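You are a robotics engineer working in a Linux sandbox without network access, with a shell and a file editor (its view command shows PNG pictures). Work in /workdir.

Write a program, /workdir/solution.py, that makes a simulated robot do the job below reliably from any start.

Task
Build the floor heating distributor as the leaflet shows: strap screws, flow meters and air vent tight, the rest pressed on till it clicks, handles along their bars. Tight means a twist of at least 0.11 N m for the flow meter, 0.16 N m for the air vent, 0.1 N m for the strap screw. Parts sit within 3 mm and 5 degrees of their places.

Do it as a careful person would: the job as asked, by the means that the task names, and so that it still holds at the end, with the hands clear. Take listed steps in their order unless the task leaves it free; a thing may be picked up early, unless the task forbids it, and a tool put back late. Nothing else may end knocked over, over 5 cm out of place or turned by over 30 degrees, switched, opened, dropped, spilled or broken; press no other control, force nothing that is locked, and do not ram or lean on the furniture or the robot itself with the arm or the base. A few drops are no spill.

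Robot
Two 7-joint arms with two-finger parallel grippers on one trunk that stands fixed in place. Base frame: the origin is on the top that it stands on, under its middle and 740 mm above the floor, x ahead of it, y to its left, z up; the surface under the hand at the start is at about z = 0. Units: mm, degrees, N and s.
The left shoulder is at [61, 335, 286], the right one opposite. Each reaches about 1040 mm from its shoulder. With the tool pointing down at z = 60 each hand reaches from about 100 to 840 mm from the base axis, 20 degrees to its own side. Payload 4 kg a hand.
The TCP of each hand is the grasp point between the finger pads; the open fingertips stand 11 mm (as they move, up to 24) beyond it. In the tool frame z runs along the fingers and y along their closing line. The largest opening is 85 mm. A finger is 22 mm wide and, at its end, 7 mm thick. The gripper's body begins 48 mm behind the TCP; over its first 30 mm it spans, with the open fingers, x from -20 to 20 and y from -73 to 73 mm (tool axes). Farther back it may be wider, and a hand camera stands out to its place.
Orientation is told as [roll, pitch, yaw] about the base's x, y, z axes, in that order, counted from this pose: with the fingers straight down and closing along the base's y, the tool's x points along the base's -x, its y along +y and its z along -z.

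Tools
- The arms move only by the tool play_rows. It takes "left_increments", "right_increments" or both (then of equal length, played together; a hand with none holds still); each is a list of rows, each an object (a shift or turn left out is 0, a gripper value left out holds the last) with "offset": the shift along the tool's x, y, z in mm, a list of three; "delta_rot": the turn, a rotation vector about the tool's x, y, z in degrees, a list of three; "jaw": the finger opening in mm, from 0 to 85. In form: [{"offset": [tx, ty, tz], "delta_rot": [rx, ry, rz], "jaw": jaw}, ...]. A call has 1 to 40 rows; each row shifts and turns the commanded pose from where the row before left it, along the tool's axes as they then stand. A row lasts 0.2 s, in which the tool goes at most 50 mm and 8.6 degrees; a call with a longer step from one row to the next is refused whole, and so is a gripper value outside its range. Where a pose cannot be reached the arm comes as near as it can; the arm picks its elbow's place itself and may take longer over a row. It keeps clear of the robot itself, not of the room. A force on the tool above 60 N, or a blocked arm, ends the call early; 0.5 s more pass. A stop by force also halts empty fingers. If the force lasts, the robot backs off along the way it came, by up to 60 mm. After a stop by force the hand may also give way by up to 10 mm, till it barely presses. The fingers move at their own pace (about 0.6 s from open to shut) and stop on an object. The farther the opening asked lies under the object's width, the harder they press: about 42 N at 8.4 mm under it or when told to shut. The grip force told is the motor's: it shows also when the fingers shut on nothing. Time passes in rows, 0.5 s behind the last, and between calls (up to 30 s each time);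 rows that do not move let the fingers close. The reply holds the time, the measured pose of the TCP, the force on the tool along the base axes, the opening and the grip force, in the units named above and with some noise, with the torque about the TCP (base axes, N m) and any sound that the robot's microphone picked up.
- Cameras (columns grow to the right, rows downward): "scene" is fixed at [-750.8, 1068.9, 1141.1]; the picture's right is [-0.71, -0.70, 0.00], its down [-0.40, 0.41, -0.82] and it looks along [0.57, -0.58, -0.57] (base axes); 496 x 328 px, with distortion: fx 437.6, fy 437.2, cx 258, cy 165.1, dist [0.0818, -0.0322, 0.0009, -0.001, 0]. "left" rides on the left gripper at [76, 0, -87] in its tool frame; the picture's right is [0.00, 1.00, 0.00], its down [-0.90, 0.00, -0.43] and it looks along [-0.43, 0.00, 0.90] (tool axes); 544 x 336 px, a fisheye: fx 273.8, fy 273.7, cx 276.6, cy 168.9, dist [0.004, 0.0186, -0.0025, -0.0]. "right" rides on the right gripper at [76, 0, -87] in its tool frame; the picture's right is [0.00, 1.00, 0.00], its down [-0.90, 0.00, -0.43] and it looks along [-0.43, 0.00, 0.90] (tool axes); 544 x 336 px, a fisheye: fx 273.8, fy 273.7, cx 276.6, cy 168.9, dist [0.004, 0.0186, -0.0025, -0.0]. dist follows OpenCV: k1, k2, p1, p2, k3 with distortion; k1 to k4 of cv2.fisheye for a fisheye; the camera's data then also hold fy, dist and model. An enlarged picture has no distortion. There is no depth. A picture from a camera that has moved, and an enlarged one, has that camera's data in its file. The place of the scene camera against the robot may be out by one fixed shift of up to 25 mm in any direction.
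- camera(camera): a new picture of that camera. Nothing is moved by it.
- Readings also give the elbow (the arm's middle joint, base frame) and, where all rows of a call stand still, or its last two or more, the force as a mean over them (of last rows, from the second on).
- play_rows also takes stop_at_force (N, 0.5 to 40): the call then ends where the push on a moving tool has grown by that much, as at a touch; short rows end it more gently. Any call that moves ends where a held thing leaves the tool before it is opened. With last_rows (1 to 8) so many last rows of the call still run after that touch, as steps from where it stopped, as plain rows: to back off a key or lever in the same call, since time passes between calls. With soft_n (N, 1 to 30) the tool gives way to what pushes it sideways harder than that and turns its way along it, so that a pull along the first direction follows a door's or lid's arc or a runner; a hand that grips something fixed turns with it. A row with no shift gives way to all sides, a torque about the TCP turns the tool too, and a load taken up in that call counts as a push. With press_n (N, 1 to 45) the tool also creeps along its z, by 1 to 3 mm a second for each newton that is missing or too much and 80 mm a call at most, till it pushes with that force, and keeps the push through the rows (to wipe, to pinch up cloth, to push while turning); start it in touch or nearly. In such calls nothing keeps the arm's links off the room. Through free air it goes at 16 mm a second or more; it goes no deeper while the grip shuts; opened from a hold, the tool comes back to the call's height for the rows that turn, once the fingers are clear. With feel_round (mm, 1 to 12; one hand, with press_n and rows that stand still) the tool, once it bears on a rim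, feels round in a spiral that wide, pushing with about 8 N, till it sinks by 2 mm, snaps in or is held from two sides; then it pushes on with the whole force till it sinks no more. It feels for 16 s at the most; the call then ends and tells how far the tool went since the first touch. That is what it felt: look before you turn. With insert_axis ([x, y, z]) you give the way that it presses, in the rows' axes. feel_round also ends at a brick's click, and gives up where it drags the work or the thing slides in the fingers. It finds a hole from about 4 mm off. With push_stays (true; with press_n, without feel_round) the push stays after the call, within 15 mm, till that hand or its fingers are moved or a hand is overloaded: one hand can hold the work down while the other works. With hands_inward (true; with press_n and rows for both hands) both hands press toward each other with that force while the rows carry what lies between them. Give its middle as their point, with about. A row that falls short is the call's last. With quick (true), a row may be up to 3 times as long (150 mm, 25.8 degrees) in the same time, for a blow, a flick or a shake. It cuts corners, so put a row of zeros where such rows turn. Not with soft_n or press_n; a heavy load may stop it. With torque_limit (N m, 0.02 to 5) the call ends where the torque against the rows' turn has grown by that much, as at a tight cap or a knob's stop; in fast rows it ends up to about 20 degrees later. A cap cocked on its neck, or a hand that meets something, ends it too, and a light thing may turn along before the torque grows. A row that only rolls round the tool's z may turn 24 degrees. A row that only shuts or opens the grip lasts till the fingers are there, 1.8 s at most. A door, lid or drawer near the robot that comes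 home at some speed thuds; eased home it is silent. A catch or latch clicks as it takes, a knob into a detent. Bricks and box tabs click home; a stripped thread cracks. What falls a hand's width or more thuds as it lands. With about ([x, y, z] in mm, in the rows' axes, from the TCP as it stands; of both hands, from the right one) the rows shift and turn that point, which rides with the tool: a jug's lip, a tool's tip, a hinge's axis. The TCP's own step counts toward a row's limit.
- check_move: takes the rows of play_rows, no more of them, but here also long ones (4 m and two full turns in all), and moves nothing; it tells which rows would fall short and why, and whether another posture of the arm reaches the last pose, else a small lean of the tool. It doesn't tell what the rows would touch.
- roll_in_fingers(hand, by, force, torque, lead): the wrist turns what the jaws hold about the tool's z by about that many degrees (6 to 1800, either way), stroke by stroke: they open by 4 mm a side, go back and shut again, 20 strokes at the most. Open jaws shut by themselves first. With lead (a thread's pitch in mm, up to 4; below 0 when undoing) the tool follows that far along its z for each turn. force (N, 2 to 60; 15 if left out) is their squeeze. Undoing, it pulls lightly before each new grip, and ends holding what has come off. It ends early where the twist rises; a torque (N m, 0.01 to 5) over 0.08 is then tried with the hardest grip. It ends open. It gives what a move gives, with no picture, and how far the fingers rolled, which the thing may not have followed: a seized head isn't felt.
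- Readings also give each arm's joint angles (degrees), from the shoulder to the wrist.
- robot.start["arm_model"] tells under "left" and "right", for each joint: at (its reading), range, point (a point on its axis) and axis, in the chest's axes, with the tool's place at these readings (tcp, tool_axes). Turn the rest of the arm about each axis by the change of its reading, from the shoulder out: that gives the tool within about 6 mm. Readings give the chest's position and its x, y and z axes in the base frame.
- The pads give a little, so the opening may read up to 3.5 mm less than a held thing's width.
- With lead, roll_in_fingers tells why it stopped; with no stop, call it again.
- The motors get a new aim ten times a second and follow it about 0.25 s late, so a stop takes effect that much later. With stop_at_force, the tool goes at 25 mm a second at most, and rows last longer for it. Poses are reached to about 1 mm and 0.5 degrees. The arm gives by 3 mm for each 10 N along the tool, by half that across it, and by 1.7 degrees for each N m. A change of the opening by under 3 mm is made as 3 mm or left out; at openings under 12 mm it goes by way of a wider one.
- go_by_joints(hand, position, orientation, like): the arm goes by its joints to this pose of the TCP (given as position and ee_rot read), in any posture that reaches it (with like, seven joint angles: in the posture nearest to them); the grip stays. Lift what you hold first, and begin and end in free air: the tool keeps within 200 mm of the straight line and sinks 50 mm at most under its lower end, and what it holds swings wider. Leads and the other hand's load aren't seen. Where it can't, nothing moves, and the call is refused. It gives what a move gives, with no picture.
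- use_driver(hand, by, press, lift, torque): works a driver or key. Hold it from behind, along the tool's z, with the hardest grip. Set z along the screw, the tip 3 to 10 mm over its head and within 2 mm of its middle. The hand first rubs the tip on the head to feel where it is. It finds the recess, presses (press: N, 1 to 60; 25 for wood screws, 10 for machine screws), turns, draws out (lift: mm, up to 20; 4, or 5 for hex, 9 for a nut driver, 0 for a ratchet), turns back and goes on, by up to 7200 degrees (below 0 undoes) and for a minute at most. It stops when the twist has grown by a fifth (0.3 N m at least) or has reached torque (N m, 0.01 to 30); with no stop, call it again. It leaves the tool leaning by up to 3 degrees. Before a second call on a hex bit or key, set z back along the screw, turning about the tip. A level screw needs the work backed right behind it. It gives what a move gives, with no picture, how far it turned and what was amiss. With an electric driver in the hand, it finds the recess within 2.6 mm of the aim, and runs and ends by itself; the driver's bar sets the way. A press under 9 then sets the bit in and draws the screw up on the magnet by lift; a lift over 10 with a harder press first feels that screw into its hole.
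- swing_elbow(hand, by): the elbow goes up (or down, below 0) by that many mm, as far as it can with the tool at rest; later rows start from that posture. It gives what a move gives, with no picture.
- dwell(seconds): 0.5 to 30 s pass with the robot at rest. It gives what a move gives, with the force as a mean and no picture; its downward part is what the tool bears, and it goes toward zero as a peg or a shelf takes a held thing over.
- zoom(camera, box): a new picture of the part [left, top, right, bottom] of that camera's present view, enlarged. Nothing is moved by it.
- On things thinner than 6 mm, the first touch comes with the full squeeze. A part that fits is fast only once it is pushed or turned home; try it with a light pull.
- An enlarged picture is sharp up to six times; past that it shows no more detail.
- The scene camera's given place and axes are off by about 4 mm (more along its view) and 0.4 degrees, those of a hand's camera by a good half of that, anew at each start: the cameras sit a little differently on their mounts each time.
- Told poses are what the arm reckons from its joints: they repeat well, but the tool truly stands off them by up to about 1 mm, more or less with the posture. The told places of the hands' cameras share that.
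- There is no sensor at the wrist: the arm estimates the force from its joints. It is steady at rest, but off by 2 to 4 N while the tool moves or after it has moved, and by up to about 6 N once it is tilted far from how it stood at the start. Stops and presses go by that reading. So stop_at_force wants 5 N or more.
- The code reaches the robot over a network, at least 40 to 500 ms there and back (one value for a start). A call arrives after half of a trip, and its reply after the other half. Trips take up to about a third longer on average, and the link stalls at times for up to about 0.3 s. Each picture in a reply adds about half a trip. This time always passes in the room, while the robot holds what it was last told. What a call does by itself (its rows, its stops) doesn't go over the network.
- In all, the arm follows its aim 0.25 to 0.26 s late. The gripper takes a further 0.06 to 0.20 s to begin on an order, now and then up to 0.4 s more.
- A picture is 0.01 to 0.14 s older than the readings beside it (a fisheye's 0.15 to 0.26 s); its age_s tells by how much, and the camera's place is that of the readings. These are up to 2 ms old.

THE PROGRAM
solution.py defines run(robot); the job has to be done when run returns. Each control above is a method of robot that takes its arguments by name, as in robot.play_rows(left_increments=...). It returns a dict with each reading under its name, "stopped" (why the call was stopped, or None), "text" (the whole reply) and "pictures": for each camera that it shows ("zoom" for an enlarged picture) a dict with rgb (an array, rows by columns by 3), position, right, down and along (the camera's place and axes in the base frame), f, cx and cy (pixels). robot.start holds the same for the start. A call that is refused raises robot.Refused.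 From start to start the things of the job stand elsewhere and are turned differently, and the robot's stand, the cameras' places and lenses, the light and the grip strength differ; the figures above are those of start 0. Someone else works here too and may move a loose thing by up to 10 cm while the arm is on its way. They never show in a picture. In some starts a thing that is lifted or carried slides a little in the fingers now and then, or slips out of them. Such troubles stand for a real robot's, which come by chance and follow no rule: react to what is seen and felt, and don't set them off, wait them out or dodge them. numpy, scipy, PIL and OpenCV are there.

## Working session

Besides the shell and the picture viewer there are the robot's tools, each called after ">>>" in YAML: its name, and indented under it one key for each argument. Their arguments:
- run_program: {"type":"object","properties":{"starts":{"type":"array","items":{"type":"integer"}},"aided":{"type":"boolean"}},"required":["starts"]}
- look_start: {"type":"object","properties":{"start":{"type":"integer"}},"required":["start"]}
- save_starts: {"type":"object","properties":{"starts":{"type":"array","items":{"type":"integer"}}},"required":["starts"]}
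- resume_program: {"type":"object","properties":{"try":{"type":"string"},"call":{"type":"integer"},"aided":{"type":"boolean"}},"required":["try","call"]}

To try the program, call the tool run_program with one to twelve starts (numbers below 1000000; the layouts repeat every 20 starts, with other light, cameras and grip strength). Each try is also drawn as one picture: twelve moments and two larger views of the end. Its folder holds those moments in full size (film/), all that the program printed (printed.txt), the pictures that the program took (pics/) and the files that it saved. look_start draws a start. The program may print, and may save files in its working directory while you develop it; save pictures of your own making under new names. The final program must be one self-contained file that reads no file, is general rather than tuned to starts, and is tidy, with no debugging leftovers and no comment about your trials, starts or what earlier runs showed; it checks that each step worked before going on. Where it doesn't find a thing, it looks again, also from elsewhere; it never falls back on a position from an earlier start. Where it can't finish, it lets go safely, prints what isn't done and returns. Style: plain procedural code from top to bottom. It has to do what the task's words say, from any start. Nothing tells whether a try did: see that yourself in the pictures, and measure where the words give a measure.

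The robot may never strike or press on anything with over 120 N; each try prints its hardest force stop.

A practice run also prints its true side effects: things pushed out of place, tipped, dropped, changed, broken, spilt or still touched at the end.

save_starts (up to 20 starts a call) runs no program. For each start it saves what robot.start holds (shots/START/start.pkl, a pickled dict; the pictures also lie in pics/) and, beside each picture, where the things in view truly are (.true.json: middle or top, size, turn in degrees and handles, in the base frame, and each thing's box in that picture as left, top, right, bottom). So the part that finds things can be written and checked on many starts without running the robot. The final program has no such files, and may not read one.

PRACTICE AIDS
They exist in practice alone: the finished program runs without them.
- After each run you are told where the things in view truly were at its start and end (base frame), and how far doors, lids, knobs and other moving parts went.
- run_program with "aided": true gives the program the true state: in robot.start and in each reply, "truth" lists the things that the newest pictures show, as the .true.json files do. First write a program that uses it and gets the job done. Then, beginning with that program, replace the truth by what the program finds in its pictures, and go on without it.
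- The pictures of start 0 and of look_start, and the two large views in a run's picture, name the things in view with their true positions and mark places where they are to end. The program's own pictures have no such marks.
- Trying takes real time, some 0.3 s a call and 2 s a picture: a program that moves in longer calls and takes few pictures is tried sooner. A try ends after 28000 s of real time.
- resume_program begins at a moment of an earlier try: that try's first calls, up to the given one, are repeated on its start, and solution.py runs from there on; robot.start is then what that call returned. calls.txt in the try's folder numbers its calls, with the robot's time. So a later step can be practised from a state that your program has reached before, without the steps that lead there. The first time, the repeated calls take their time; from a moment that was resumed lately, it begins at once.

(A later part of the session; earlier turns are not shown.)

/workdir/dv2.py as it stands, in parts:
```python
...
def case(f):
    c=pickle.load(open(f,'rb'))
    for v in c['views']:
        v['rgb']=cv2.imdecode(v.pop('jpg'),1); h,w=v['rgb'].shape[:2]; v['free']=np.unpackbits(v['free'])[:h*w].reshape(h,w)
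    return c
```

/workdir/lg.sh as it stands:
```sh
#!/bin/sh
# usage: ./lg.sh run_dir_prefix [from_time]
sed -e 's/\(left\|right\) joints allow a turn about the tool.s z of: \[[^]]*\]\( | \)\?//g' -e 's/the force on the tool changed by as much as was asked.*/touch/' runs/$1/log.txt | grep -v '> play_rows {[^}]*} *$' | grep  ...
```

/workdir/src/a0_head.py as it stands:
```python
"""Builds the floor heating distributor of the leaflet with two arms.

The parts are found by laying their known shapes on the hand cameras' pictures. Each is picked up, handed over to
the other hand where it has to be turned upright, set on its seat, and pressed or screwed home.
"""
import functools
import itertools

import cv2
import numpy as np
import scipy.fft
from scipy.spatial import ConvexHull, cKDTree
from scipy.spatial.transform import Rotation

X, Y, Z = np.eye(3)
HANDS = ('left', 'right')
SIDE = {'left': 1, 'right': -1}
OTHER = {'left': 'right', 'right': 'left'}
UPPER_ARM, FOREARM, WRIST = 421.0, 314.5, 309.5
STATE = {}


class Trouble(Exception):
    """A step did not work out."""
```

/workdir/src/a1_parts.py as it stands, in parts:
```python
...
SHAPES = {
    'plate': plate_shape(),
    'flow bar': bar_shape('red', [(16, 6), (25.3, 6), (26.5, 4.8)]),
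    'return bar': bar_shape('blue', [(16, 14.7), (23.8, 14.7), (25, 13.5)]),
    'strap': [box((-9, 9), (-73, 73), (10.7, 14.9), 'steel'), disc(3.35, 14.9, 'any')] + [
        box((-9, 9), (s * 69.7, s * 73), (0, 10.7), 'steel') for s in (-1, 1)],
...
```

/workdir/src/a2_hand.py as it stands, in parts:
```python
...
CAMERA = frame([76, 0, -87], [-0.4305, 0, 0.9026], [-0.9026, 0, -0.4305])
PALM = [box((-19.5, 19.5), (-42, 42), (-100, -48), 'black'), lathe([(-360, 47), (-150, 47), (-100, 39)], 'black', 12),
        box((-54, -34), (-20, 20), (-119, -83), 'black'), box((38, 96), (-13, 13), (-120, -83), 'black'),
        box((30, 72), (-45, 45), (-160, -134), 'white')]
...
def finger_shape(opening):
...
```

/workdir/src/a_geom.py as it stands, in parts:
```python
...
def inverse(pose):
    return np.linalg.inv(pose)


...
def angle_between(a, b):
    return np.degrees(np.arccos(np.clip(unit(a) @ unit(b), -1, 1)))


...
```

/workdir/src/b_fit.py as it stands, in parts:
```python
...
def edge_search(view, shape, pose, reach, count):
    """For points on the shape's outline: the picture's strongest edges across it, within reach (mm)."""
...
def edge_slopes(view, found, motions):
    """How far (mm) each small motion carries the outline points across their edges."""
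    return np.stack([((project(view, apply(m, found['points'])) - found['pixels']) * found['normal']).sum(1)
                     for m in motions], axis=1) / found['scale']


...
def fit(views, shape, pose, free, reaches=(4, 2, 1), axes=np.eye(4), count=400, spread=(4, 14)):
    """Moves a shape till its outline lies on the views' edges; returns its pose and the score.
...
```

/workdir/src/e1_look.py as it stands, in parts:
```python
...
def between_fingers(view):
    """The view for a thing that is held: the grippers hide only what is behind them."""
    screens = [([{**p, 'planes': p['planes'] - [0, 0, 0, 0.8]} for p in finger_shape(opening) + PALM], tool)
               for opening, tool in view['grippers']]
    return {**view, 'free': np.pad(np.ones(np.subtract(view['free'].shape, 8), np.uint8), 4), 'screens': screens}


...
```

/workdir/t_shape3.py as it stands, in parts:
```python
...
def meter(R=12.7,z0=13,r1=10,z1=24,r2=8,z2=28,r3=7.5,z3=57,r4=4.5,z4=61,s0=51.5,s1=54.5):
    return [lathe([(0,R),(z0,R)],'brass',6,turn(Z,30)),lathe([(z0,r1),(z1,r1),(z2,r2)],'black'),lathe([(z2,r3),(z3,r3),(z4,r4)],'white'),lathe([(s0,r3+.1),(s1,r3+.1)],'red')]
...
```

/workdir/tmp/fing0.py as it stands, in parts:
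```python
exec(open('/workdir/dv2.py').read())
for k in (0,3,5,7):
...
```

```bash
cd /workdir; W=150 ./lg.sh 035_start0 290 | grep -v 'flat\|> play\|measure\|grip \|done' | sed 's/ #[0-9]*//'
```

```text
299 survey plate[319,-40,40]0.53 leaflet[596,-55,133]0.00 driver[373,-531,14]0.71 flowbar[172,99,32]0.68 returnbar[345,-274,42]0.67 cradle[355,19
327 pick flow bar right [173.0, 100.0, 32.0] cost 0.1 tilt 6 True
345   hold flow bar moved 0.0 edges 0.00 w 34.1 [-0.0, 0.0, -0.0][0.0, 0.0, 0.0] ERR [0, 0, 0] tilt 0/0
352   both flow bar [-0.1, -0.0, 0.0][0.0, 0.0, 0.0] 0.0 0.0 2 ERR [0, 0, 0] tilt 0/0
365   hold flow bar moved 0.0 edges 0.00 w 34.1 [0.0, 0.0, 0.0][-0.0, 0.0, 0.0] ERR [0, 1, 0] tilt 0/0
376   both flow bar [0.0, -0.1, 0.0][-0.0, 0.0, 0.0] 0.0 0.0 2 ERR [0, 1, 0] tilt 0/0
386   host plate [-0.0, 0.1] 0.68
394   down flow bar [0.4, -0.4, -0.2]
408   top flow bar -0.4 force 45 snapped False
414 pick return bar right [345.0, -275.0, 42.0] cost 0.1 tilt 0 True
431   hold return bar moved 0.0 edges 0.00 w 34.1 [-0.0, 0.0, 0.0][0.0, 0.0, 0.0] ERR [-1, 0, 0] tilt 0/0
444   both return bar [-0.0, 0.0, 0.0][0.0, 0.0, 0.0] 0.0 0.0 2 ERR [-1, 0, 0] tilt 0/0
470   hold return bar moved 0.0 edges 0.00 w 34.1 [-0.0, 0.0, 0.0][0.0, -0.0, -0.0] ERR [0, 1, 0] tilt 0/0
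476   both return bar [-0.0, 0.1, -0.5][0.0, 0.0, -0.0] 0.0 0.0 2 ERR [0, 1, 0] tilt 0/0
482   host plate [1.0, 0.2] 0.61
488   down return bar [-0.3, 0.1, -0.3]
502   top return bar -0.2 force 45 snapped False
535 pick strap right [481.0, -115.0, 7.0] cost 0.2 tilt 0 True
553   hold strap moved 0.0 edges 0.00 w 18.0 [0.0, 0.0, 0.0][-0.0, -0.0, 0.0] ERR [0, 0, 0] tilt 0/0
565   both strap [-0.0, 0.0, -0.1][-0.0, 0.0, 0.0] 0.0 0.0 2 ERR [0, 0, 0] tilt 0/0
587   hold strap moved 0.0 edges 0.00 w 18.0 [0.0, 0.0, 0.0][0.0, -0.0, 0.0] ERR [-1, -1, 0] tilt 0/0
602   both strap [0.0, 0.0, 0.0][0.0, -0.0, 0.0] 0.0 0.0 2 ERR [-1, -1, 0] tilt 0/0
615   host plate [-0.5, -0.2] 0.65
618   down strap [0.1, -0.0, 11.1]
624   felt strap [0.3, -0.7, 0.2]
638   top strap -0.3 force 45 snapped False
651 pick strap left [427.0, 117.0, 7.0] cost 0.0 tilt 0 True
666   hold strap moved 0.0 edges 0.00 w 18.0 [0.0, 0.0, 0.0][0.0, 0.0, -0.0] ERR [-1, 0, 0] tilt 0/0
681   both strap [0.0, 0.0, 0.0][0.0, 0.0, -0.0] 0.0 0.0 2 ERR [-1, 0, 0] tilt 0/0
700   hold strap moved 0.0 edges 0.00 w 18.0 [0.0, -0.0, -0.0][-0.0, -0.0, 0.0] ERR [-2, -1, -1] tilt 0/0
715   both strap [0.0, -0.0, -0.0][-0.0, -0.0, 0.0] 0.0 0.0 2 ERR [-2, -1, -1] tilt 0/0
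729   host plate [-0.7, -0.1] 0.68
733   down strap [0.6, -0.2, 2.8]
745   felt strap [-2.5, -0.1, -1.3]
758   top strap -0.2 force 45 snapped False
766 pick screw left [482.0, 306.0, 5.0] cost 0.3 tilt 0 True
782   hold screw moved 0.0 edges 0.00 w 4.3 [-0.0, 0.0, 0.0][0.0, 0.0, 0.0] 
792   both screw [0.1, -0.1, -0.1][0.0, -0.0, 0.0] 0.0 0.0 2 
825   both screw [-0.0, 0.0, -0.0][-0.0, 0.0, -0.0] 0.0 0.0 2 
836   both screw [-0.0, 0.0, 0.0][0.0, -0.0, -0.0] 0.0 0.0 2 
858   hold screw moved 0.0 edges 0.00 w 10.8 [-0.0, 0.0, 0.0][-0.0, 0.0, 0.0] 
873   both screw [-0.0, 0.0, 0.0][-0.0, 0.0, 0.0] 0.0 0.0 2 
887   host strap [-1.0, -1.5] 0.46
890   down screw [-0.1, 0.2, 9.9]
894   felt screw [0.4, -0.3, 4.6]
901   floor [0.2, 0.3, -0.1]
968     > roll_in_fingers {'hand': 'right', 'by': 1800, 'force': 30, 'lead': 0.05, 'torque': 0.15000000000000002} fingers rolled: 960.0 | strokes
1032     > roll_in_fingers {'hand': 'right', 'by': 1800, 'force': 30, 'lead': 0.05, 'torque': 0.15000000000000002} fingers rolled: 720.0 | stroke
1117     > roll_in_fingers {'hand': 'right', 'by': 1800, 'force': 30, 'lead': 0.05, 'torque': 0.15000000000000002} fingers rolled: 48.0 | strokes
1128     > roll_in_fingers {'hand': 'right', 'by': 200, 'force': 30, 'lead': 0.05, 'torque': 0.15000000000000002} fingers rolled: 2.0 | strokes: 
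1135   top screw 0.2 force 0 snapped False
1146 pick screw right [210.0, 391.0, 5.0] cost 3.2 tilt 15 False
1159 aside screw [151.0, 55.0, 37.0]
1185 trouble the screw is not where it was
1211 found screw [165.0, 50.0, 5.0] [-1.0, 0.0, 0.2] 0.59
1230 pick screw right [166.0, 49.0, 5.0] cost 0.3 tilt 0 True
1245   hold screw moved 0.0 edges 0.00 w 4.8 [-0.0, 0.0, 0.0][0.0, -0.0, 0.0] ERR [0, -1, 0] tilt 79/79
1257   both screw [0.1, 0.1, -0.0][0.0, -0.0, 0.0] 0.0 0.0 2 ERR [0, -1, 0] tilt 79/79
1281   both screw [0.0, 0.0, 0.0][-0.0, -0.0, -0.0] 0.0 0.0 2 ERR [0, 0, 1] tilt 39/40
1291   both screw [-0.0, 0.0, 0.0][0.0, 0.0, -0.0] 0.0 0.0 2 ERR [0, 0, 1] tilt 39/39
1304   hold screw moved 0.0 edges 0.00 w 10.3 [0.0, -0.0, 0.0][-0.0, -0.0, -0.0] ERR [0, -1, 0] tilt 0/0
1319   both screw [-0.1, -0.1, 0.1][-0.0, -0.0, -0.0] 0.0 0.0 2 ERR [0, 0, 0] tilt 0/0
1333   host strap [-1.5, 0.1] 0.75
1337   down screw [0.1, -0.3, 5.5]
1343   floor [-0.2, -0.2, -0.3]
1406     > roll_in_fingers {'hand': 'left', 'by': 1800, 'force': 30, 'lead': 0.05, 'torque': 0.15000000000000002} fingers rolled: 940.0 | strokes
1488     > roll_in_fingers {'hand': 'left', 'by': 1800, 'force': 30, 'lead': 0.05, 'torque': 0.15000000000000002} fingers rolled: 672.0 | strokes
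1563     > roll_in_fingers {'hand': 'left', 'by': 1800, 'force': 30, 'lead': 0.05, 'torque': 0.15000000000000002} fingers rolled: 706.0 | strokes
1597     > roll_in_fingers {'hand': 'left', 'by': 200, 'force': 30, 'lead': 0.05, 'torque': 0.15000000000000002} fingers rolled: 130.0 | strokes:
1604   top screw -0.2 force 0 snapped False
1619 pick flow meter right [240.0, 287.0, 10.0] cost 1.7 tilt 0 True
1638   hold flow meter moved 0.0 edges 0.00 w 23.3 [0.0, -0.0, 0.0][0.0, 0.0, 0.0] ERR [-1, -1, 2] tilt 95/95
1641   both flow meter [0.0, -0.0, 0.0][0.0, 0.0, 0.0] 0.0 0.0 2 ERR [-1, -1, 2] tilt 95/95
1672   both flow meter [0.0, -0.0, 0.0][-0.0, -0.0, -0.0] 0.0 0.0 2 ERR [0, -2, 0] tilt 48/47
1682   both flow meter [-0.0, 0.0, -0.0][-0.0, 0.0, 0.0] 0.0 0.0 2 ERR [0, -1, -1] tilt 48/47
1705   hold flow meter moved 0.0 edges 0.00 w 14.9 [-0.0, -0.0, 0.0][0.0, 0.0, -0.0] ERR [-1, 0, -2] tilt 0/0
1717   both flow meter [0.1, 0.1, 0.1][0.0, 0.0, -0.0] 0.0 0.0 2 ERR [-1, 0, -2] tilt 0/0
1728   host flow bar [-0.5, -1.5] 0.54
1732   down flow meter [0.2, 1.2, -2.4]
1798     > roll_in_fingers {'hand': 'left', 'by': 1800, 'force': 30, 'lead': 0.05, 'torque': 0.165} fingers rolled: 930.0 | strokes: 6
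1823     > roll_in_fingers {'hand': 'left', 'by': 1800, 'force': 30, 'lead': 0.05, 'torque': 0.165} fingers rolled: 143.0 | strokes: 3 | stopped:
1834     > roll_in_fingers {'hand': 'left', 'by': 200, 'force': 30, 'lead': 0.05, 'torque': 0.165} fingers rolled: 1.0 | strokes: 2 | stopped: th
1841   top flow meter 0.1 force 0 snapped False
1859 pick flow meter left [314.0, 338.0, 10.0] cost 1.8 tilt 0 True
1876   hold flow meter moved 0.0 edges 0.00 w 24.7 [0.0, 0.0, -0.0][0.0, -0.0, -0.0] ERR [0, -1, 0] tilt 96/96
1886   both flow meter [0.0, 0.0, -0.0][0.0, -0.0, -0.0] 0.0 0.0 2 ERR [0, -1, 0] tilt 96/96
1917   both flow meter [-0.0, -0.0, -0.0][-0.0, 0.0, -0.0] 0.0 0.0 2 ERR [0, 0, -1] tilt 48/49
1928   both flow meter [0.0, -0.0, 0.0][-0.0, -0.0, -0.0] 0.0 0.0 2 ERR [0, 0, 0] tilt 48/49
1943   hold flow meter moved 0.0 edges 0.00 w 14.9 [-0.0, 0.0, -0.0][0.0, 0.0, -0.0] ERR [0, 0, 0] tilt 0/0
1955   both flow meter [-0.0, 0.0, -0.0][0.0, 0.0, -0.0] 0.0 0.0 2 ERR [0, 0, 0] tilt 0/0
1966   host flow bar [0.3, 1.7] 0.71
1970   down flow meter [0.8, -0.8, -1.3]
2038     > roll_in_fingers {'hand': 'right', 'by': 1800, 'force': 30, 'lead': 0.05, 'torque': 0.165} fingers rolled: 940.0 | strokes: 6
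2063     > roll_in_fingers {'hand': 'right', 'by': 1800, 'force': 30, 'lead': 0.05, 'torque': 0.165} fingers rolled: 119.0 | strokes: 3 | stopped
2074     > roll_in_fingers {'hand': 'right', 'by': 200, 'force': 30, 'lead': 0.05, 'torque': 0.165} fingers rolled: 2.0 | strokes: 2 | stopped: t
2081   top flow meter -0.0 force 0 snapped False
2100 pick flow meter left [283.0, 421.0, 10.0] cost 2.3 tilt 15 True
2120   hold flow meter moved 0.0 edges 0.00 w 24.7 [0.0, -0.0, 0.0][0.0, -0.0, -0.0] ERR [0, 0, 1] tilt 96/96
2132   both flow meter [0.0, 0.0, 0.0][-0.1, -0.0, 0.0] 0.0 0.0 2 ERR [0, 0, 1] tilt 96/96
2160   both flow meter [0.0, 0.0, -0.0][-0.0, 0.0, 0.0] 0.0 0.0 2 ERR [0, 1, 1] tilt 55/56
2171   both flow meter [0.0, -0.0, 0.0][0.0, 0.0, -0.0] 0.0 0.0 2 ERR [0, 0, 0] tilt 55/55
2188   hold flow meter moved 0.0 edges 0.00 w 14.9 [-0.0, 0.0, 0.0][-0.0, -0.0, -0.0] ERR [1, 0, -1] tilt 0/0
2202   both flow meter [-0.1, -0.1, 0.1][-0.0, -0.0, -0.0] 0.0 0.0 2 ERR [0, 0, -1] tilt 0/0
2213   host flow bar [0.1, -1.7] 0.66
2217   down flow meter [0.6, 0.9, -1.1]
2284     > roll_in_fingers {'hand': 'right', 'by': 1800, 'force': 30, 'lead': 0.05, 'torque': 0.165} fingers rolled: 950.0 | strokes: 6
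2310     > roll_in_fingers {'hand': 'right', 'by': 1800, 'force': 30, 'lead': 0.05, 'torque': 0.165} fingers rolled: 120.0 | strokes: 3 | stopped
2321     > roll_in_fingers {'hand': 'right', 'by': 200, 'force': 30, 'lead': 0.05, 'torque': 0.165} fingers rolled: 2.0 | strokes: 2 | stopped: t
2328   top flow meter -0.2 force 0 snapped False
2342 pick lock ring left [511.0, 242.0, 8.0] cost 0.0 tilt 0 True
2357   hold lock ring moved 0.0 edges 0.00 w 28.3 [0.0, 0.0, -0.0][-0.0, -0.0, -0.0] ERR [-1, -1, 0] tilt 0/0
2369   both lock ring [-0.1, 0.0, 0.1][-0.0, -0.1, 0.0] 0.0 0.0 2 ERR [-1, -1, 0] tilt 0/0
2387   hold lock ring moved 0.0 edges 0.00 w 28.3 [0.0, 0.0, 0.0][0.0, 0.0, -0.0] ERR [-1, 0, 0] tilt 0/0
2399   both lock ring [0.0, 0.0, 0.0][0.0, 0.0, -0.0] 0.0 0.0 2 ERR [-1, 0, 0] tilt 0/0
2410   host flow meter [0.0, 0.0] 0.0
2416   down lock ring [0.2, 0.6, -0.7]
2420   pushed lock ring [0.6, 0.5, -3.5]
2430   top lock ring -0.6 force 0 snapped True
2439 pick lock ring left [444.0, 498.0, 8.0] cost 0.0 tilt 0 True
2453   hold lock ring moved 0.0 edges 0.00 w 28.8 [0.0, -0.0, 0.0][0.0, 0.0, 0.0] ERR [-1, 0, 0] tilt 0/0
2467   both lock ring [0.0, 0.0, -0.0][-0.0, 0.1, -0.0] 0.0 0.0 2 ERR [-1, 0, 0] tilt 0/0
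2488   hold lock ring moved 0.0 edges 0.00 w 28.8 [-0.0, 0.0, 0.0][0.0, -0.0, -0.0] ERR [-1, 0, 0] tilt 0/0
2500   both lock ring [-0.0, 0.0, 0.1][0.0, -0.0, -0.0] 0.0 0.0 2 ERR [-1, 0, 0] tilt 0/0
2512   host flow meter [0.0, 0.0] 0.0
2518   down lock ring [-0.3, -0.1, -1.0]
2522   pushed lock ring [0.3, -1.1, -6.1]
2531   top lock ring -0.5 force 0 snapped True
2543 pick lock ring left [305.0, 519.0, 8.0] cost 0.0 tilt 0 True
2564   hold lock ring moved 0.0 edges 0.00 w 28.8 [0.0, 0.0, 0.0][0.0, 0.0, -0.0] ERR [-1, -1, 0] tilt 0/0
2574   both lock ring [0.0, 0.0, 0.0][0.0, 0.0, -0.0] 0.0 0.0 2 ERR [-1, -1, 0] tilt 0/0
2592   hold lock ring moved 0.0 edges 0.00 w 28.8 [0.0, 0.0, 0.0][0.0, 0.0, -0.0] ERR [-1, 0, 0] tilt 0/0
2605   both lock ring [0.0, 0.0, 0.1][0.0, 0.0, -0.0] 0.0 0.0 2 ERR [-1, 0, 0] tilt 0/0
2617   host flow meter [0.0, 0.0] 0.0
2622   down lock ring [0.3, 0.5, 8.9]
2631   felt lock ring [-0.7, 1.7, -1.0]
2636   pushed lock ring [-0.2, 1.0, -3.8]
2645   top lock ring -0.4 force 0 snapped True
2659 pick actuator right [431.0, -357.0, 20.0] cost 0.0 tilt 0 True
2674   hold actuator moved 0.0 edges 0.00 w 40.1 [-0.0, -0.0, 0.0][-0.0, -0.0, 0.0] ERR [-1, 0, 1] tilt 90/90
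2684   both actuator [-0.0, -0.0, 0.0][-0.0, -0.0, 0.0] 0.0 0.0 2 ERR [-1, 0, 1] tilt 90/90
2716   both actuator [0.0, 0.0, 0.0][-0.0, -0.0, 0.0] 0.0 0.0 2 ERR [0, -1, -1] tilt 45/45
2726   both actuator [0.0, 0.0, 0.0][0.0, -0.0, -0.0] 0.0 0.0 2 ERR [0, -1, -1] tilt 45/45
2748   hold actuator moved 0.0 edges 0.00 w 40.1 [0.0, 0.0, 0.0][0.0, -0.0, 0.0] ERR [-1, 0, -1] tilt 0/0
2761   both actuator [-0.1, -0.1, 0.1][0.0, 0.0, 0.0] 0.0 0.0 2 ERR [-1, 0, -1] tilt 0/0
2773   host return bar [-1.0, -0.5] 0.65
2777   down actuator [0.8, -0.1, -0.3]
2782   pushed actuator [0.7, 0.3, -1.8]
2791   top actuator -0.2 force 0 snapped True
2809 pick actuator right [313.0, -391.0, 20.0] cost 1.4 tilt 0 True
2826   hold actuator moved 0.0 edges 0.00 w 39.6 [0.0, -0.0, -0.0][-0.0, 0.0, -0.0] ERR [0, 0, 1] tilt 90/90
2836   both actuator [0.1, 0.1, -0.1][-0.1, 0.0, -0.0] 0.0 0.0 2 ERR [0, 0, 1] tilt 90/90
2864   both actuator [-0.0, 0.0, 0.0][0.0, 0.0, -0.0] 0.0 0.0 2 ERR [0, -1, 1] tilt 45/45
2874   both actuator [-0.0, -0.0, 0.0][0.0, -0.0, 0.0] 0.0 0.0 2 ERR [0, 0, 1] tilt 45/45
2890   hold actuator moved 0.0 edges 0.00 w 40.1 [-0.0, 0.0, -0.0][-0.0, -0.0, -0.0] ERR [0, 0, 1] tilt 0/1
2902   both actuator [-0.0, 0.0, -0.0][0.0, -0.0, 0.0] 0.0 0.0 2 ERR [0, 0, 1] tilt 0/1
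2912   host return bar [0.3, -0.0] 0.71
2919   down actuator [0.2, -0.1, 0.8]
2924   pushed actuator [0.7, -0.2, -0.6]
2933   top actuator 0.0 force 0 snapped True
2952 pick actuator right [284.0, -467.0, 20.0] cost 2.4 tilt 0 True
2975   hold actuator moved 0.0 edges 0.00 w 40.1 [0.0, 0.0, -0.0][-0.0, -0.0, 0.0] ERR [-1, 0, 1] tilt 90/90
2986   both actuator [0.0, 0.0, -0.0][-0.0, -0.0, 0.0] 0.0 0.0 2 ERR [-1, 0, 1] tilt 90/90
3020   both actuator [0.0, 0.0, 0.0][-0.0, -0.0, -0.0] 0.0 0.0 2 ERR [-1, -2, 0] tilt 45/45
3030   both actuator [0.0, 0.0, 0.0][0.0, 0.0, 0.0] 0.0 0.0 2 ERR [0, -1, 0] tilt 45/45
3053   hold actuator moved 0.0 edges 0.00 w 40.1 [0.0, 0.0, 0.0][0.0, 0.0, 0.0] ERR [-1, 0, 0] tilt 0/0
3065   both actuator [0.0, 0.0, 0.0][0.0, 0.0, -0.0] 0.0 0.0 2 ERR [-1, 0, 0] tilt 0/0
3076   host return bar [-0.0, -0.1] 0.66
3081   down actuator [0.3, 0.4, 0.1]
3085   pushed actuator [0.8, -0.4, -0.2]
3102   top actuator -0.4 force 45 snapped False
3116 pick thermometer right [462.0, -438.0, 13.0] cost 0.0 tilt 0 True
3131   hold thermometer moved 0.0 edges 0.00 w 39.6 [0.0, 0.0, 0.0][-0.0, -0.0, -0.0] 
3141   both thermometer [0.0, 0.0, 0.0][-0.0, -0.0, -0.0] 0.0 0.0 2 
3156   hold thermometer moved 0.0 edges 0.00 w 39.6 [0.0, 0.0, 0.0][0.0, -0.0, 0.0] 
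3171   both thermometer [-0.0, 0.1, -0.0][0.0, 0.1, 0.0] 0.0 0.0 2 
3184   host return bar [0.2, -0.3] 0.48
3190   down thermometer [0.2, -0.4, 3.0]
3198   felt thermometer [0.6, -0.8, 1.1]
3203   pushed thermometer [0.7, -0.7, -4.8]
3213   top thermometer -0.4 force 0 snapped True
3226 pick air vent left [388.0, 412.0, 16.0] cost 0.1 tilt 0 True
3242   hold air vent moved 0.0 edges 0.00 w 31.7 [-0.0, -0.0, -0.0][-0.0, 0.0, 0.0] 
3253   both air vent [0.1, -0.1, 0.0][-0.0, 0.1, 0.0] 0.0 0.0 2 
3275   both air vent [-0.0, 0.0, -0.0][-0.0, -0.0, -0.0] 0.0 0.0 2 
3286   both air vent [0.0, 0.0, 0.0][0.0, -0.0, 0.0] 0.0 0.0 2 
3303   hold air vent moved 0.0 edges 0.00 w 31.9 [0.0, -0.0, 0.0][0.0, -0.0, -0.0] 
3315   both air vent [-0.0, 0.0, 0.1][0.0, -0.0, -0.0] 0.0 0.0 2 
3326   host flow bar [-0.0, 0.6] 0.55
3330   down air vent [0.5, 0.0, -0.7]
3401     > roll_in_fingers {'hand': 'right', 'by': 1800, 'force': 30, 'lead': 0.05, 'torque': 0.24} fingers rolled: 950.0 | strokes: 6
3427     > roll_in_fingers {'hand': 'right', 'by': 1800, 'force': 30, 'lead': 0.05, 'torque': 0.24} fingers rolled: 119.0 | strokes: 3 | stopped
3440     > roll_in_fingers {'hand': 'right', 'by': 200, 'force': 30, 'lead': 0.05, 'torque': 0.24} fingers rolled: 2.0 | strokes: 2 | stopped: t
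3447   top air vent 0.3 force 0 snapped False
3460 pick cap right [190.0, 325.0, 7.0] cost 1.9 tilt 0 True
3463 trouble the right hand cannot reach there
3467 pick cap right [190.0, 326.0, 7.0] cost 1.9 tilt 0 True
3469 trouble the right hand cannot reach there
3473 pick cap right [190.0, 326.0, 7.0] cost 1.9 tilt 0 True
3475 trouble the right hand cannot reach there
3479 pick cap right [190.0, 326.0, 7.0] cost 2.0 tilt 0 True
3481 trouble the right hand cannot reach there
3485 pick cap right [191.0, 326.0, 7.0] cost 2.0 tilt 0 True
3488 trouble the right hand has no free way
3492 pick cap right [191.0, 326.0, 7.0] cost 2.0 tilt 0 True
3495 trouble the right hand cannot reach there
3499 pick cap right [190.0, 326.0, 7.0] cost 2.0 tilt 0 True
3501 trouble the right hand has no free way
3506 pick cap right [190.0, 326.0, 7.0] cost 2.1 tilt 0 True
3509 trouble the right hand has no free way
3514 pick cap right [191.0, 326.0, 7.0] cost 2.1 tilt 0 True
3516 trouble the right hand has no free way
3522 pick cap right [191.0, 326.0, 7.0] cost 2.1 tilt 0 True
3524 trouble the right hand has no free way
3532 end cpu 109
```

```bash
cd /workdir; f() { W=190 ./lg.sh $1 $2 $3 | grep -v 'flat\|> play.*\(sank\|snap\)\|grip \|done\|both\|roll_in\|host' | sed 's/moved 0.0 edges 0.00//; s/\[-\?0.0, -\?0.0, -\?0.0\]//g'; }; echo ---5; f 035_start5 2400 2900 | grep -A30 -B8 -m1 trouble; echo ---2; f 035_start2 290 1250
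```

```text
---5
2650 #1151 trouble no lock ring was found
---2
295 #190   measure flow meter [299.1, 255.7, 10.3] 0.75 0.63 ERR [-1, 0, 0] tilt 96/95
295 #190 pick flow meter right [299.0, 256.0, 10.0] cost 3.9 tilt 0 False
304 #195   measure flow meter [299.2, 255.4, 9.9] 0.78 0.7 ERR [-1, -1, 0] tilt 94/95
312 #200 aside flow meter [173.0, 38.0, 36.0]
337 #212   measure return bar [344.9, -175.8, 41.9] 0.7 0.69 ERR [-1, -1, 0] tilt 0/0
337 #212 pick return bar right [345.0, -176.0, 42.0] cost 0.1 tilt 0 True
342 #216   measure return bar [344.7, -175.8, 41.9] 0.63 0.68 ERR [-1, -1, 0] tilt 0/0
352 #223   hold return bar  w 34.1  ERR [-1, 0, 0] tilt 0/0
380 #234     > go_by_joints {'hand': 'right', 'position': [344.3486286131845, -175.99012605193835, 142.10341448198741], 'orientation': [-0.11429443881847066, -0.05927322230102428, 179.999632
380 #234 trouble the right arm was stopped: stopped (right hand): the held thing left the tool; the commanded pose is now the measured one
393 #241 found return bar [345.0, -179.0, 42.0] [-0.0, -0.0, 1.0] 0.67
406 #246   measure return bar [345.2, -180.0, 41.9] 0.71 0.7 ERR [-1, -1, 0] tilt 0/0
406 #246 pick return bar right [345.0, -180.0, 42.0] cost 0.1 tilt 0 True
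411 #250   measure return bar [345.0, -180.0, 41.9] 0.64 0.69 ERR [-1, -1, 0] tilt 0/0
421 #257   hold return bar  w 34.1  ERR [-1, 0, 1] tilt 0/0
460 #273   hold return bar  w 34.1  ERR [0, 2, 4] tilt 0/1
485 #285   down return bar [-0.5, 0.5, 27.6]
504 #286     > play_rows {'press_n': 10, 'feel_round': 4} the right tool went since the first touch: [0.4, 1.7, -0.4]
505 #287   felt return bar [0.4, 2.4, 3.3]
510 #289   centred return bar [0.5, 2.4, 3.2]
533 #299 trouble the return bar did not go onto its seat
536 #303   hold return bar  w 34.1  ERR [0, 1, 4] tilt 0/4
565 #317   down return bar [0.5, 0.9, 6.7]
582 #318     > play_rows {'press_n': 10, 'feel_round': 4} the right tool went since the first touch: [0.7, -0.6, -1.2]
583 #319   felt return bar [1.2, 0.5, 3.5]
588 #321   centred return bar [0.3, 0.9, 3.3]
600 #329 trouble the return bar did not go onto its seat
602 #332   hold return bar  w 34.1  ERR [0, 0, 4] tilt 0/1
629 #344   down return bar [0.4, 0.0, 4.1]
646 #345     > play_rows {'press_n': 10, 'feel_round': 4} the right tool went since the first touch: [0.2, 2.4, -0.4]
648 #346   felt return bar [0.6, 2.6, 3.4]
652 #348   centred return bar [0.7, 2.6, 3.3]
676 #359 trouble the return bar did not go onto its seat
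678 #362   hold return bar  w 34.1  ERR [0, 2, 4] tilt 0/1
704 #374   down return bar [-0.4, 1.2, 21.3]
723 #375     > play_rows {'press_n': 10, 'feel_round': 4} the right tool went since the first touch: [0.3, 2.5, -0.7]
724 #376   felt return bar [0.6, 3.8, 2.7]
728 #378   centred return bar [0.6, 3.8, 2.7]
752 #388 trouble the return bar did not go onto its seat
754 #391   hold return bar  w 34.1  ERR [0, 3, 3] tilt 0/1
779 #403   down return bar [-0.8, -0.1, 21.2]
784 #405   felt return bar [-0.5, 3.1, 10.9]
788 #407   centred return bar [-0.3, 3.2, 10.7]
811 #417 trouble the return bar did not go onto its seat
813 #420   hold return bar  w 34.1  ERR [0, 2, 3] tilt 0/3
829 #430   down return bar [-0.7, 0.9, 15.2]
837 #432   felt return bar [0.2, 1.8, 2.5]
841 #434   centred return bar [0.2, 2.1, 2.4]
865 #444 trouble the return bar did not go onto its seat
866 #447   hold return bar  w 34.1  ERR [0, 2, 4] tilt 0/3
892 #459   down return bar [-0.6, 0.9, 15.4]
902 #461   felt return bar [0.3, 2.5, 2.4]
906 #463   centred return bar [0.2, 2.6, 2.2]
918 #472   top return bar -0.1 force 45 snapped False
934 #480   measure flow bar [381.7, 390.6, 20.0] 0.78 0.66 ERR [1, 1, 0] tilt 90/90
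934 #480 pick flow bar left [382.0, 391.0, 20.0] cost 0.3 tilt 0 True
938 #484   measure flow bar [381.6, 390.5, 20.0] 0.5 0.57 ERR [0, 1, 0] tilt 90/90
947 #491   hold flow bar  w 66.0  ERR [0, 0, 0] tilt 90/90
1018 #525   hold flow bar  w 34.1  ERR [0, 0, 1] tilt 0/1
1045 #537   down flow bar [0.3, 0.4, 0.0]
1059 #547   top flow bar -0.6 force 45 snapped False
1082 #560   measure strap [130.4, 78.5, 7.5] 0.96 0.97 ERR [-1, -1, -1] tilt 0/0
1082 #560 pick strap right [130.0, 78.0, 7.0] cost 0.0 tilt 0 True
1087 #564   measure strap [130.3, 78.2, 7.5] 0.93 0.9 ERR [-1, -1, -1] tilt 0/0
1096 #571   hold strap  w 17.9  ERR [0, 0, 0] tilt 0/0
1121 #583   hold strap  w 17.9  ERR [0, 0, 0] tilt 0/0
1149 #596   down strap [-0.2, -0.1, -0.1]
1161 #605   top strap -0.4 force 45 snapped False
1175 #613   measure strap [487.2, 171.3, 7.5] 0.96 0.98 ERR [0, 0, -1] tilt 0/0
1175 #613 pick strap left [487.0, 171.0, 7.0] cost 0.2 tilt 0 True
1182 #618   measure strap [487.2, 171.4, 7.5] 0.95 0.97 ERR [0, 0, -1] tilt 0/0
1190 #625   hold strap  w 17.9  ERR [0, 1, 0] tilt 0/0
1221 #639   hold strap  w 17.9  ERR [0, 0, 0] tilt 0/0
```

```bash
cd /workdir; f() { W=170 ./lg.sh $1 $2 $3 | grep -v 'flat\|> play.*\(sank\|snap\)\|grip \|done\|both\|roll_in\|host' | sed 's/moved 0.0 edges 0.00//; s/\[-\?0.0, -\?0.0, -\?0.0\]//g'; }; echo ---5; f 035_start5 2150 2700 | tail -16; echo ---2; f 035_start2 3300 3700 | grep -v measure | head -24; echo ---4;  f 035_start4 560 900 | head -30; grep -h "ERR" runs/035_start[25]/log.txt | grep hold | grep -v "ERR \[-\?[012], -\?[012], -\?[012]\]" | cut -c1-40,85-
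```

```text
---5
2210 #849   felt lock ring [-0.5, -1.4, -0.8]
2214 #851   pushed lock ring [-0.5, -0.8, -3.5]
2222 #858   top lock ring -0.3 force 0 snapped True
2234 #865   measure lock ring [534.2, 348.2, 7.5] 0.91 0.85 ERR [0, 0, 0] tilt 0/0
2234 #865 pick lock ring left [534.0, 348.0, 8.0] cost 0.0 tilt 0 True
2239 #869   measure lock ring [534.0, 348.2, 7.5] 0.9 0.81 ERR [0, 0, 0] tilt 0/0
2248 #876   hold lock ring  w 28.4  ERR [0, 0, 0] tilt 0/0
2283 #890   hold lock ring  w 28.4  ERR [0, 1, 1] tilt 0/0
2307 #901   down lock ring [-0.4, 0.5, 10.2]
2311 #903   felt lock ring [-1.0, 1.6, -1.2]
2316 #905   pushed lock ring [-1.0, 0.5, -3.1]
2329 #915     > play_rows {} stopped in row 2 (left hand): the held thing left the tool
2329 #915 trouble the left hand was stopped: stopped in row 2 (left hand): the held thing left the tool; the commanded pose is now the measured one
2345 #923   measure lock ring [373.3, -191.9, 95.8] 0.0 0.0 ERR [0, -1, 0] tilt 0/0
2345 #923 trouble the lock ring is not where it was
2650 #1151 trouble no lock ring was found
---2
3309 #1375 pick actuator left [285.0, -257.0, 20.0] cost 1.1 tilt 0 True
3323 #1386   hold actuator  w 40.0  ERR [0, -1, 1] tilt 90/90
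3390 #1420   hold actuator  w 40.0  ERR [-1, 0, 0] tilt 0/0
3416 #1431   down actuator [-0.0, 0.4, 0.1]
3421 #1433   pushed actuator [0.8, 0.4, -1.1]
3429 #1440   top actuator 0.2 force 0 snapped True
3439 #1446 pick actuator right [393.0, -324.0, 20.0] cost 0.2 tilt 0 True
3454 #1457   hold actuator  w 40.0  ERR [-1, 0, 1] tilt 90/90
3528 #1492   hold actuator  w 40.0  ERR [0, 0, 1] tilt 0/0
3554 #1503   down actuator [0.9, 0.4, 0.9]
3558 #1505   pushed actuator [1.2, 0.2, -0.3]
3566 #1512   top actuator 0.3 force 0 snapped True
3584 #1521 pick actuator right [312.0, -353.0, 20.0] cost 1.4 tilt 15 True
3606 #1534   hold actuator  w 40.0  ERR [0, -1, 0] tilt 90/90
3638 #1546 trouble the left hand has no free way
3660 #1564 aside actuator [172.0, -0.0, 35.0]
3684 #1573 end cpu 126
---4
580 #328   measure strap [449.3, 168.4, 7.5] 0.95 0.97 ERR [0, 0, -1] tilt 0/0
580 #328 pick strap left [449.0, 168.0, 7.0] cost 0.1 tilt 0 True
586 #332   measure strap [449.2, 169.0, 7.5] 0.91 0.91 ERR [0, 1, -1] tilt 0/0
595 #339   hold strap  w 18.0  ERR [0, 1, 0] tilt 0/0
604 #343   hold strap  w 18.0  ERR [-1, 0, 0] tilt 0/0
630 #354   down strap [1.5, -0.7, 3.7]
640 #356   felt strap [-1.2, 0.2, -0.6]
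653 #365   top strap -0.3 force 45 snapped False
670 #373   measure strap [140.5, 72.7, 7.5] 0.96 0.97 ERR [1, 1, -1] tilt 0/0
670 #373 pick strap right [141.0, 73.0, 7.0] cost 0.1 tilt 0 True
675 #377   measure strap [140.6, 72.7, 7.5] 0.89 0.85 ERR [1, 1, -1] tilt 0/0
684 #384   hold strap  w 18.0  ERR [0, 1, 0] tilt 0/0
718 #398   hold strap  w 18.0  ERR [-2, 1, 0] tilt 0/0
728 #405   down strap [-0.3, 0.3, 9.0]
734 #407   felt strap [-0.7, 2.5, 3.6]
739 #409   centred strap [-0.9, 0.4, 2.2]
748 #416 trouble the strap did not go onto its seat
750 #419   hold strap  w 18.0  ERR [-2, 0, 0] tilt 0/0
761 #426   down strap [-0.6, 0.3, 0.1]
774 #436 trouble the right hand fell short
789 #443   measure strap [322.2, 253.1, 72.4] 0.26 0.94 ERR [1, 0, -1] tilt 0/0
789 #443 trouble the strap is not where it was
878 #511 found strap [707.0, 113.0, 7.0] [0.0, 0.0, 1.0] 0.58
880 #512 trouble there is no room to take the strap
894 #520 end cpu 56
460 #273   hold return bar moved 0.0 edg0] ERR [0, 2, 4] tilt 0/1
536 #303   hold return bar moved 0.0 edg0.0] ERR [0, 1, 4] tilt 0/4
602 #332   hold return bar moved 0.0 edg -0.0] ERR [0, 0, 4] tilt 0/1
678 #362   hold return bar moved 0.0 edg0.0] ERR [0, 2, 4] tilt 0/1
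754 #391   hold return bar moved 0.0 edg0] ERR [0, 3, 3] tilt 0/1
813 #420   hold return bar moved 0.0 edg0] ERR [0, 2, 3] tilt 0/3
866 #447   hold return bar moved 0.0 edg0.0] ERR [0, 2, 4] tilt 0/3
```

```bash
cd /workdir; sed -n '/ #905 /,/ #916 /p' runs/035_start5/log.txt | cut -c1-200; sed -n '903,917p' runs/035_start5/calls.txt | cut -c1-200; sed -n '/ #426 /,/ #437 /p' runs/035_start4/log.txt | cut -c1-250; ls runs/035_start5/ | grep 'd09[0-2]'; W=200 ./lg.sh 035_start2 3600 3660 | cut -c1-140
```

```text
2316 #905   pushed lock ring [-1.0, 0.5, -3.1]
2323 #911     > play_rows {'stop_at_force': 5} stopped in row 7 (left hand): touch
2326 #912     > play_rows {'press_n': 45} heard: snap
2329 #915     > play_rows {} stopped in row 2 (left hand): the held thing left the tool
2329 #915 trouble the left hand was stopped: stopped in row 2 (left hand): the held thing left the tool; the commanded pose is now the measured one
2345 #923   measure lock ring [373.3, -191.9, 95.8] 0.0 0.0 ERR [0, -1, 0] tilt 0/0
2345 #923 trouble the lock ring is not where it was
2650 #1151 trouble no lock ring was found
2943 #1372 trouble no lock ring was found
3241 #1595 trouble no lock ring was found
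3540 #1818 trouble no lock ring was found
3836 #2041 trouble no lock ring was found
4138 #2264 trouble no lock ring was found
4440 #2487 trouble no lock ring was found
4739 #2710 trouble no lock ring was found
4743 #2711 end cpu 171
903 2311.2 s play_rows
904 2314.6 s play_rows
905 2315.6 s play_rows
906 2317.0 s play_rows
907 2318.0 s play_rows
908 2319.0 s play_rows
909 2320.0 s play_rows
910 2320.8 s play_rows
911 2322.8 s play_rows
912 2326.2 s play_rows
913 2327.2 s play_rows
914 2328.2 s play_rows
915 2329.2 s play_rows
916 2330.5 s play_rows
917 2334.1 s go_by_joints
761 #426     > play_rows {'stop_at_force': 5} stopped in row 11 (right hand): touch
761 #426   down strap [-0.6, 0.3, 0.1]
767 #431     > play_rows {'stop_at_force': 5} stopped in row 7 (right hand): touch
774 #436 trouble the right hand fell short
789 #443   measure strap [322.2, 253.1, 72.4] 0.26 0.94 ERR [1, 0, -1] tilt 0/0
789 #443 trouble the strap is not where it was
878 #511 found strap [707.0, 113.0, 7.0] [0.0, 0.0, 1.0] 0.58
880 #512 trouble there is no room to take the strap
881 #513 trouble there is no room to take the strap
882 #514 trouble there is no room to take the strap
884 #515 trouble there is no room to take the strap
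885 #516 trouble there is no room to take the strap
886 #517 trouble there is no room to take the strap
887 #518 trouble there is no room to take the strap
894 #520 end cpu 56
d0923_126_m_lock_ring.jpg
3603 #1530   grip right 40.0 of 40
3606 #1534   hold actuator moved 0.0 edges 0.00 w 40.0 [-0.0, 0.0, 0.0][0.0, 0.0, -0.0] ERR [0, -1, 0] tilt 90/90
3617 #1539   both actuator [0.0, 0.0, 0.0][0.0, 0.1, -0.0] 0.0 0.0 2 ERR [0, -1, 0] tilt 90/90
3638 #1546 trouble the left hand has no free way
3660 #1564 aside actuator [172.0, -0.0, 35.0]
```

View /workdir/runs/035_start2/film.png

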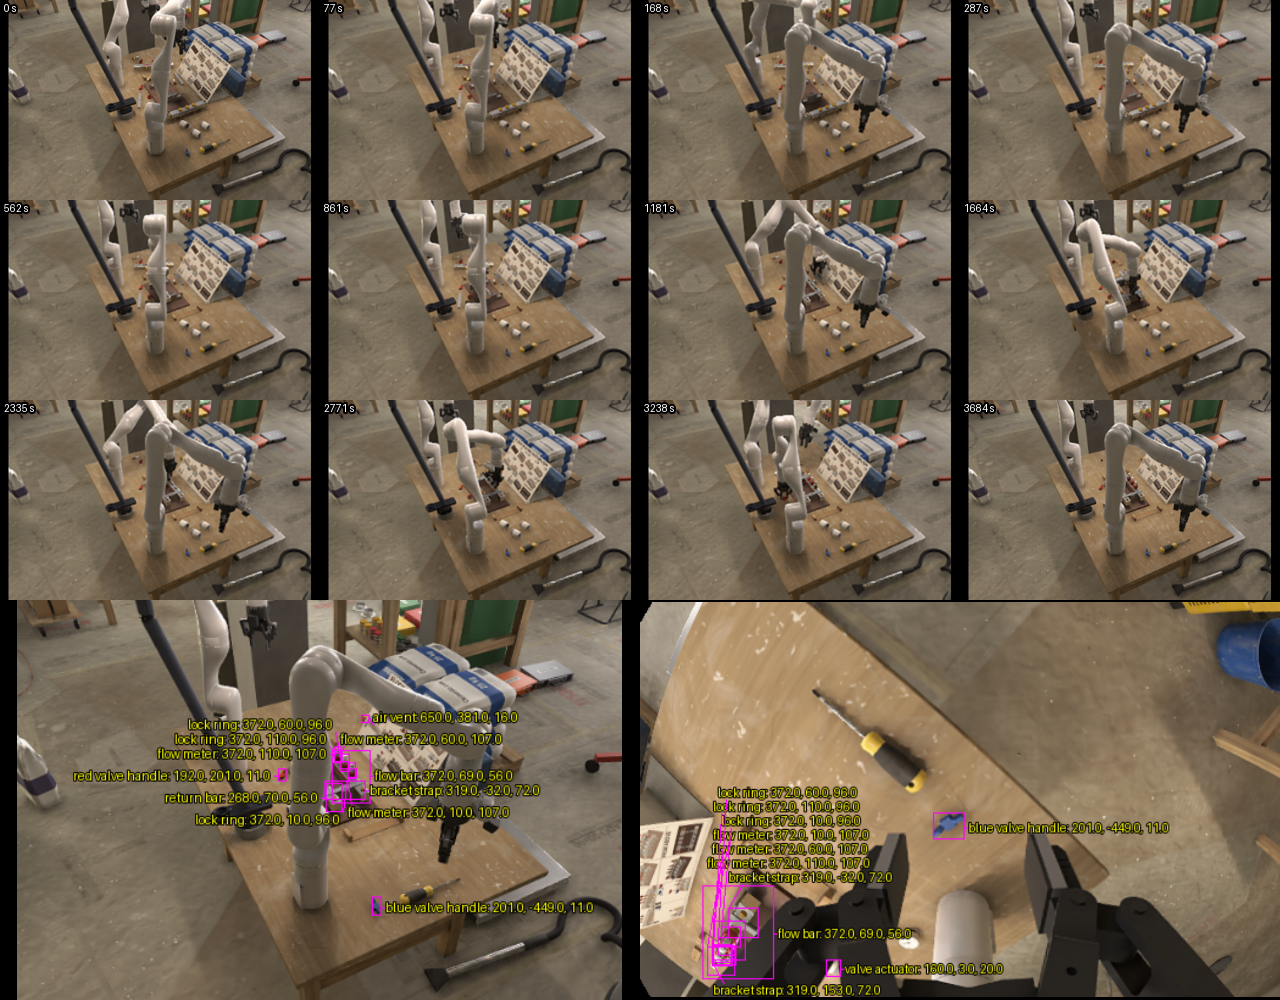

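```bash
cd /workdir
python - <<'E'
f='/workdir/src/e1_look.py'
s=open(f).read()
s=s.replace("for p in finger_shape(opening) + PALM], tool)","for p in finger_shape(opening) + PALM[:3]], tool)")
open(f,'w').write(s)
E
cat > tmp/hold1.py <<'E'
exec(open('/workdir/dv2.py').read())
import collections
res=collections.defaultdict(list)
for f in sorted(glob.glob('runs/035_*/c*_h_*.pkl')):
    c=case(f); part=c['part']; v=between_fingers(c['views'][0]); tool=c['tools'][c['hand']]; shape=SHAPES[part['kind']]
    seen,edges=fit([v],shape,part['pose'],(0,1,2,4),(4,2,1),tool,spread=(2,3))
    fo=edge_search(v,shape,part['pose'],1,100)
    moved=np.abs(edge_slopes(v,fo,[seen@inverse(part['pose'])])).max(initial=0)
    d=inverse(tool@CAMERA)@v['told']
    key=(part['kind'],'ax' if angle_between(part['grasp'][:3,2],-Z)<20 else 'side')
    res[key].append('%s%s:%.1f/%.2f'%(f[14],f[17:21] if moved>2 or edges<.3 else '',moved,edges))
for k,v in res.items(): print(k,' '.join(v))
E
time python tmp/hold1.py
```

```text
('flow bar', 'ax') 0:1.4/0.41 0:2.0/0.43 2:1.0/0.58 40239:3.1/0.39 50258:2.5/0.38 50273:2.6/0.50
('return bar', 'ax') 0:1.8/0.55 0:1.8/0.57 2:1.4/0.60 20257:2.3/0.60 20273:4.2/0.66 20303:7.1/0.65 20332:3.2/0.66 20362:4.6/0.69 20391:6.0/0.69 20420:4.0/0.64 20447:2.8/0.58 4:1.9/0.58 40290:3.4/0.66 50202:2.6/0.60 50218:2.9/0.63
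('strap', 'ax') 0:0.9/0.84 0:1.3/0.65 0:0.3/0.69 0:0.7/0.57 2:1.2/0.81 2:1.6/0.63 20625:2.2/0.92 2:0.6/0.63 2:1.2/0.65 4:0.7/0.79 4:1.0/0.56 4:1.7/0.78 4:1.3/0.65 4:1.5/0.62 5:0.7/0.68 5:0.9/0.58 5:0.8/0.80 5:0.7/0.61
('screw', 'side') 0:0.5/0.71 0:0.5/0.43 2:1.0/0.40 2:0.9/0.55 5:0.2/0.65 5:0.9/0.40
('screw', 'ax') 0:1.9/0.58 0:0.7/0.47 2:0.9/0.55 2:0.5/0.61 5:0.6/0.52 5:1.8/0.54
('flow meter', 'side') 0:1.0/0.65 0:0.7/0.77 0:0.5/0.82 2:0.4/0.79 2:0.6/0.83 2:0.6/0.70 5:0.6/0.81 5:0.9/0.81 5:0.5/0.68
('flow meter', 'ax') 0:1.3/0.70 00723:2.1/0.66 00798:2.0/0.71 2:1.1/0.73 21004:2.2/0.73 2:1.6/0.74 5:0.7/0.75 5:0.4/0.72 5:0.9/0.74
('lock ring', 'ax') 0:0.4/0.81 0:0.8/0.90 0:0.4/0.79 0:1.0/0.85 0:0.6/0.79 0:0.9/0.87 2:0.4/0.73 2:0.5/0.77 2:0.4/0.79 2:0.9/0.78 2:0.5/0.80 2:0.5/0.77 2:0.4/0.78 2:0.6/0.74 2:0.1/0.78 2:0.3/0.80 5:0.7/0.71 5:0.2/0.79 5:0.9/0.77 5:0.5/0.77 5:0.8/0.80 5:0.3/0.86
('actuator', 'side') 0:0.3/0.78 0:0.7/0.74 0:0.2/0.77 2:1.0/0.64 2:1.0/0.74 2:1.2/0.79
('actuator', 'ax') 0:1.6/0.75 0:0.9/0.73 0:1.1/0.71 2:1.3/0.84 2:1.2/0.75
('thermometer', 'ax') 0:0.6/0.72 0:0.7/0.62
('air vent', 'side') 0:1.0/0.69
('air vent', 'ax') 0:0.9/0.65
('flow bar', 'side') 20491:2.6/0.51 40205:6.3/0.55
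real	0m4.810s
user	0m4.799s
sys	0m0.125s
```

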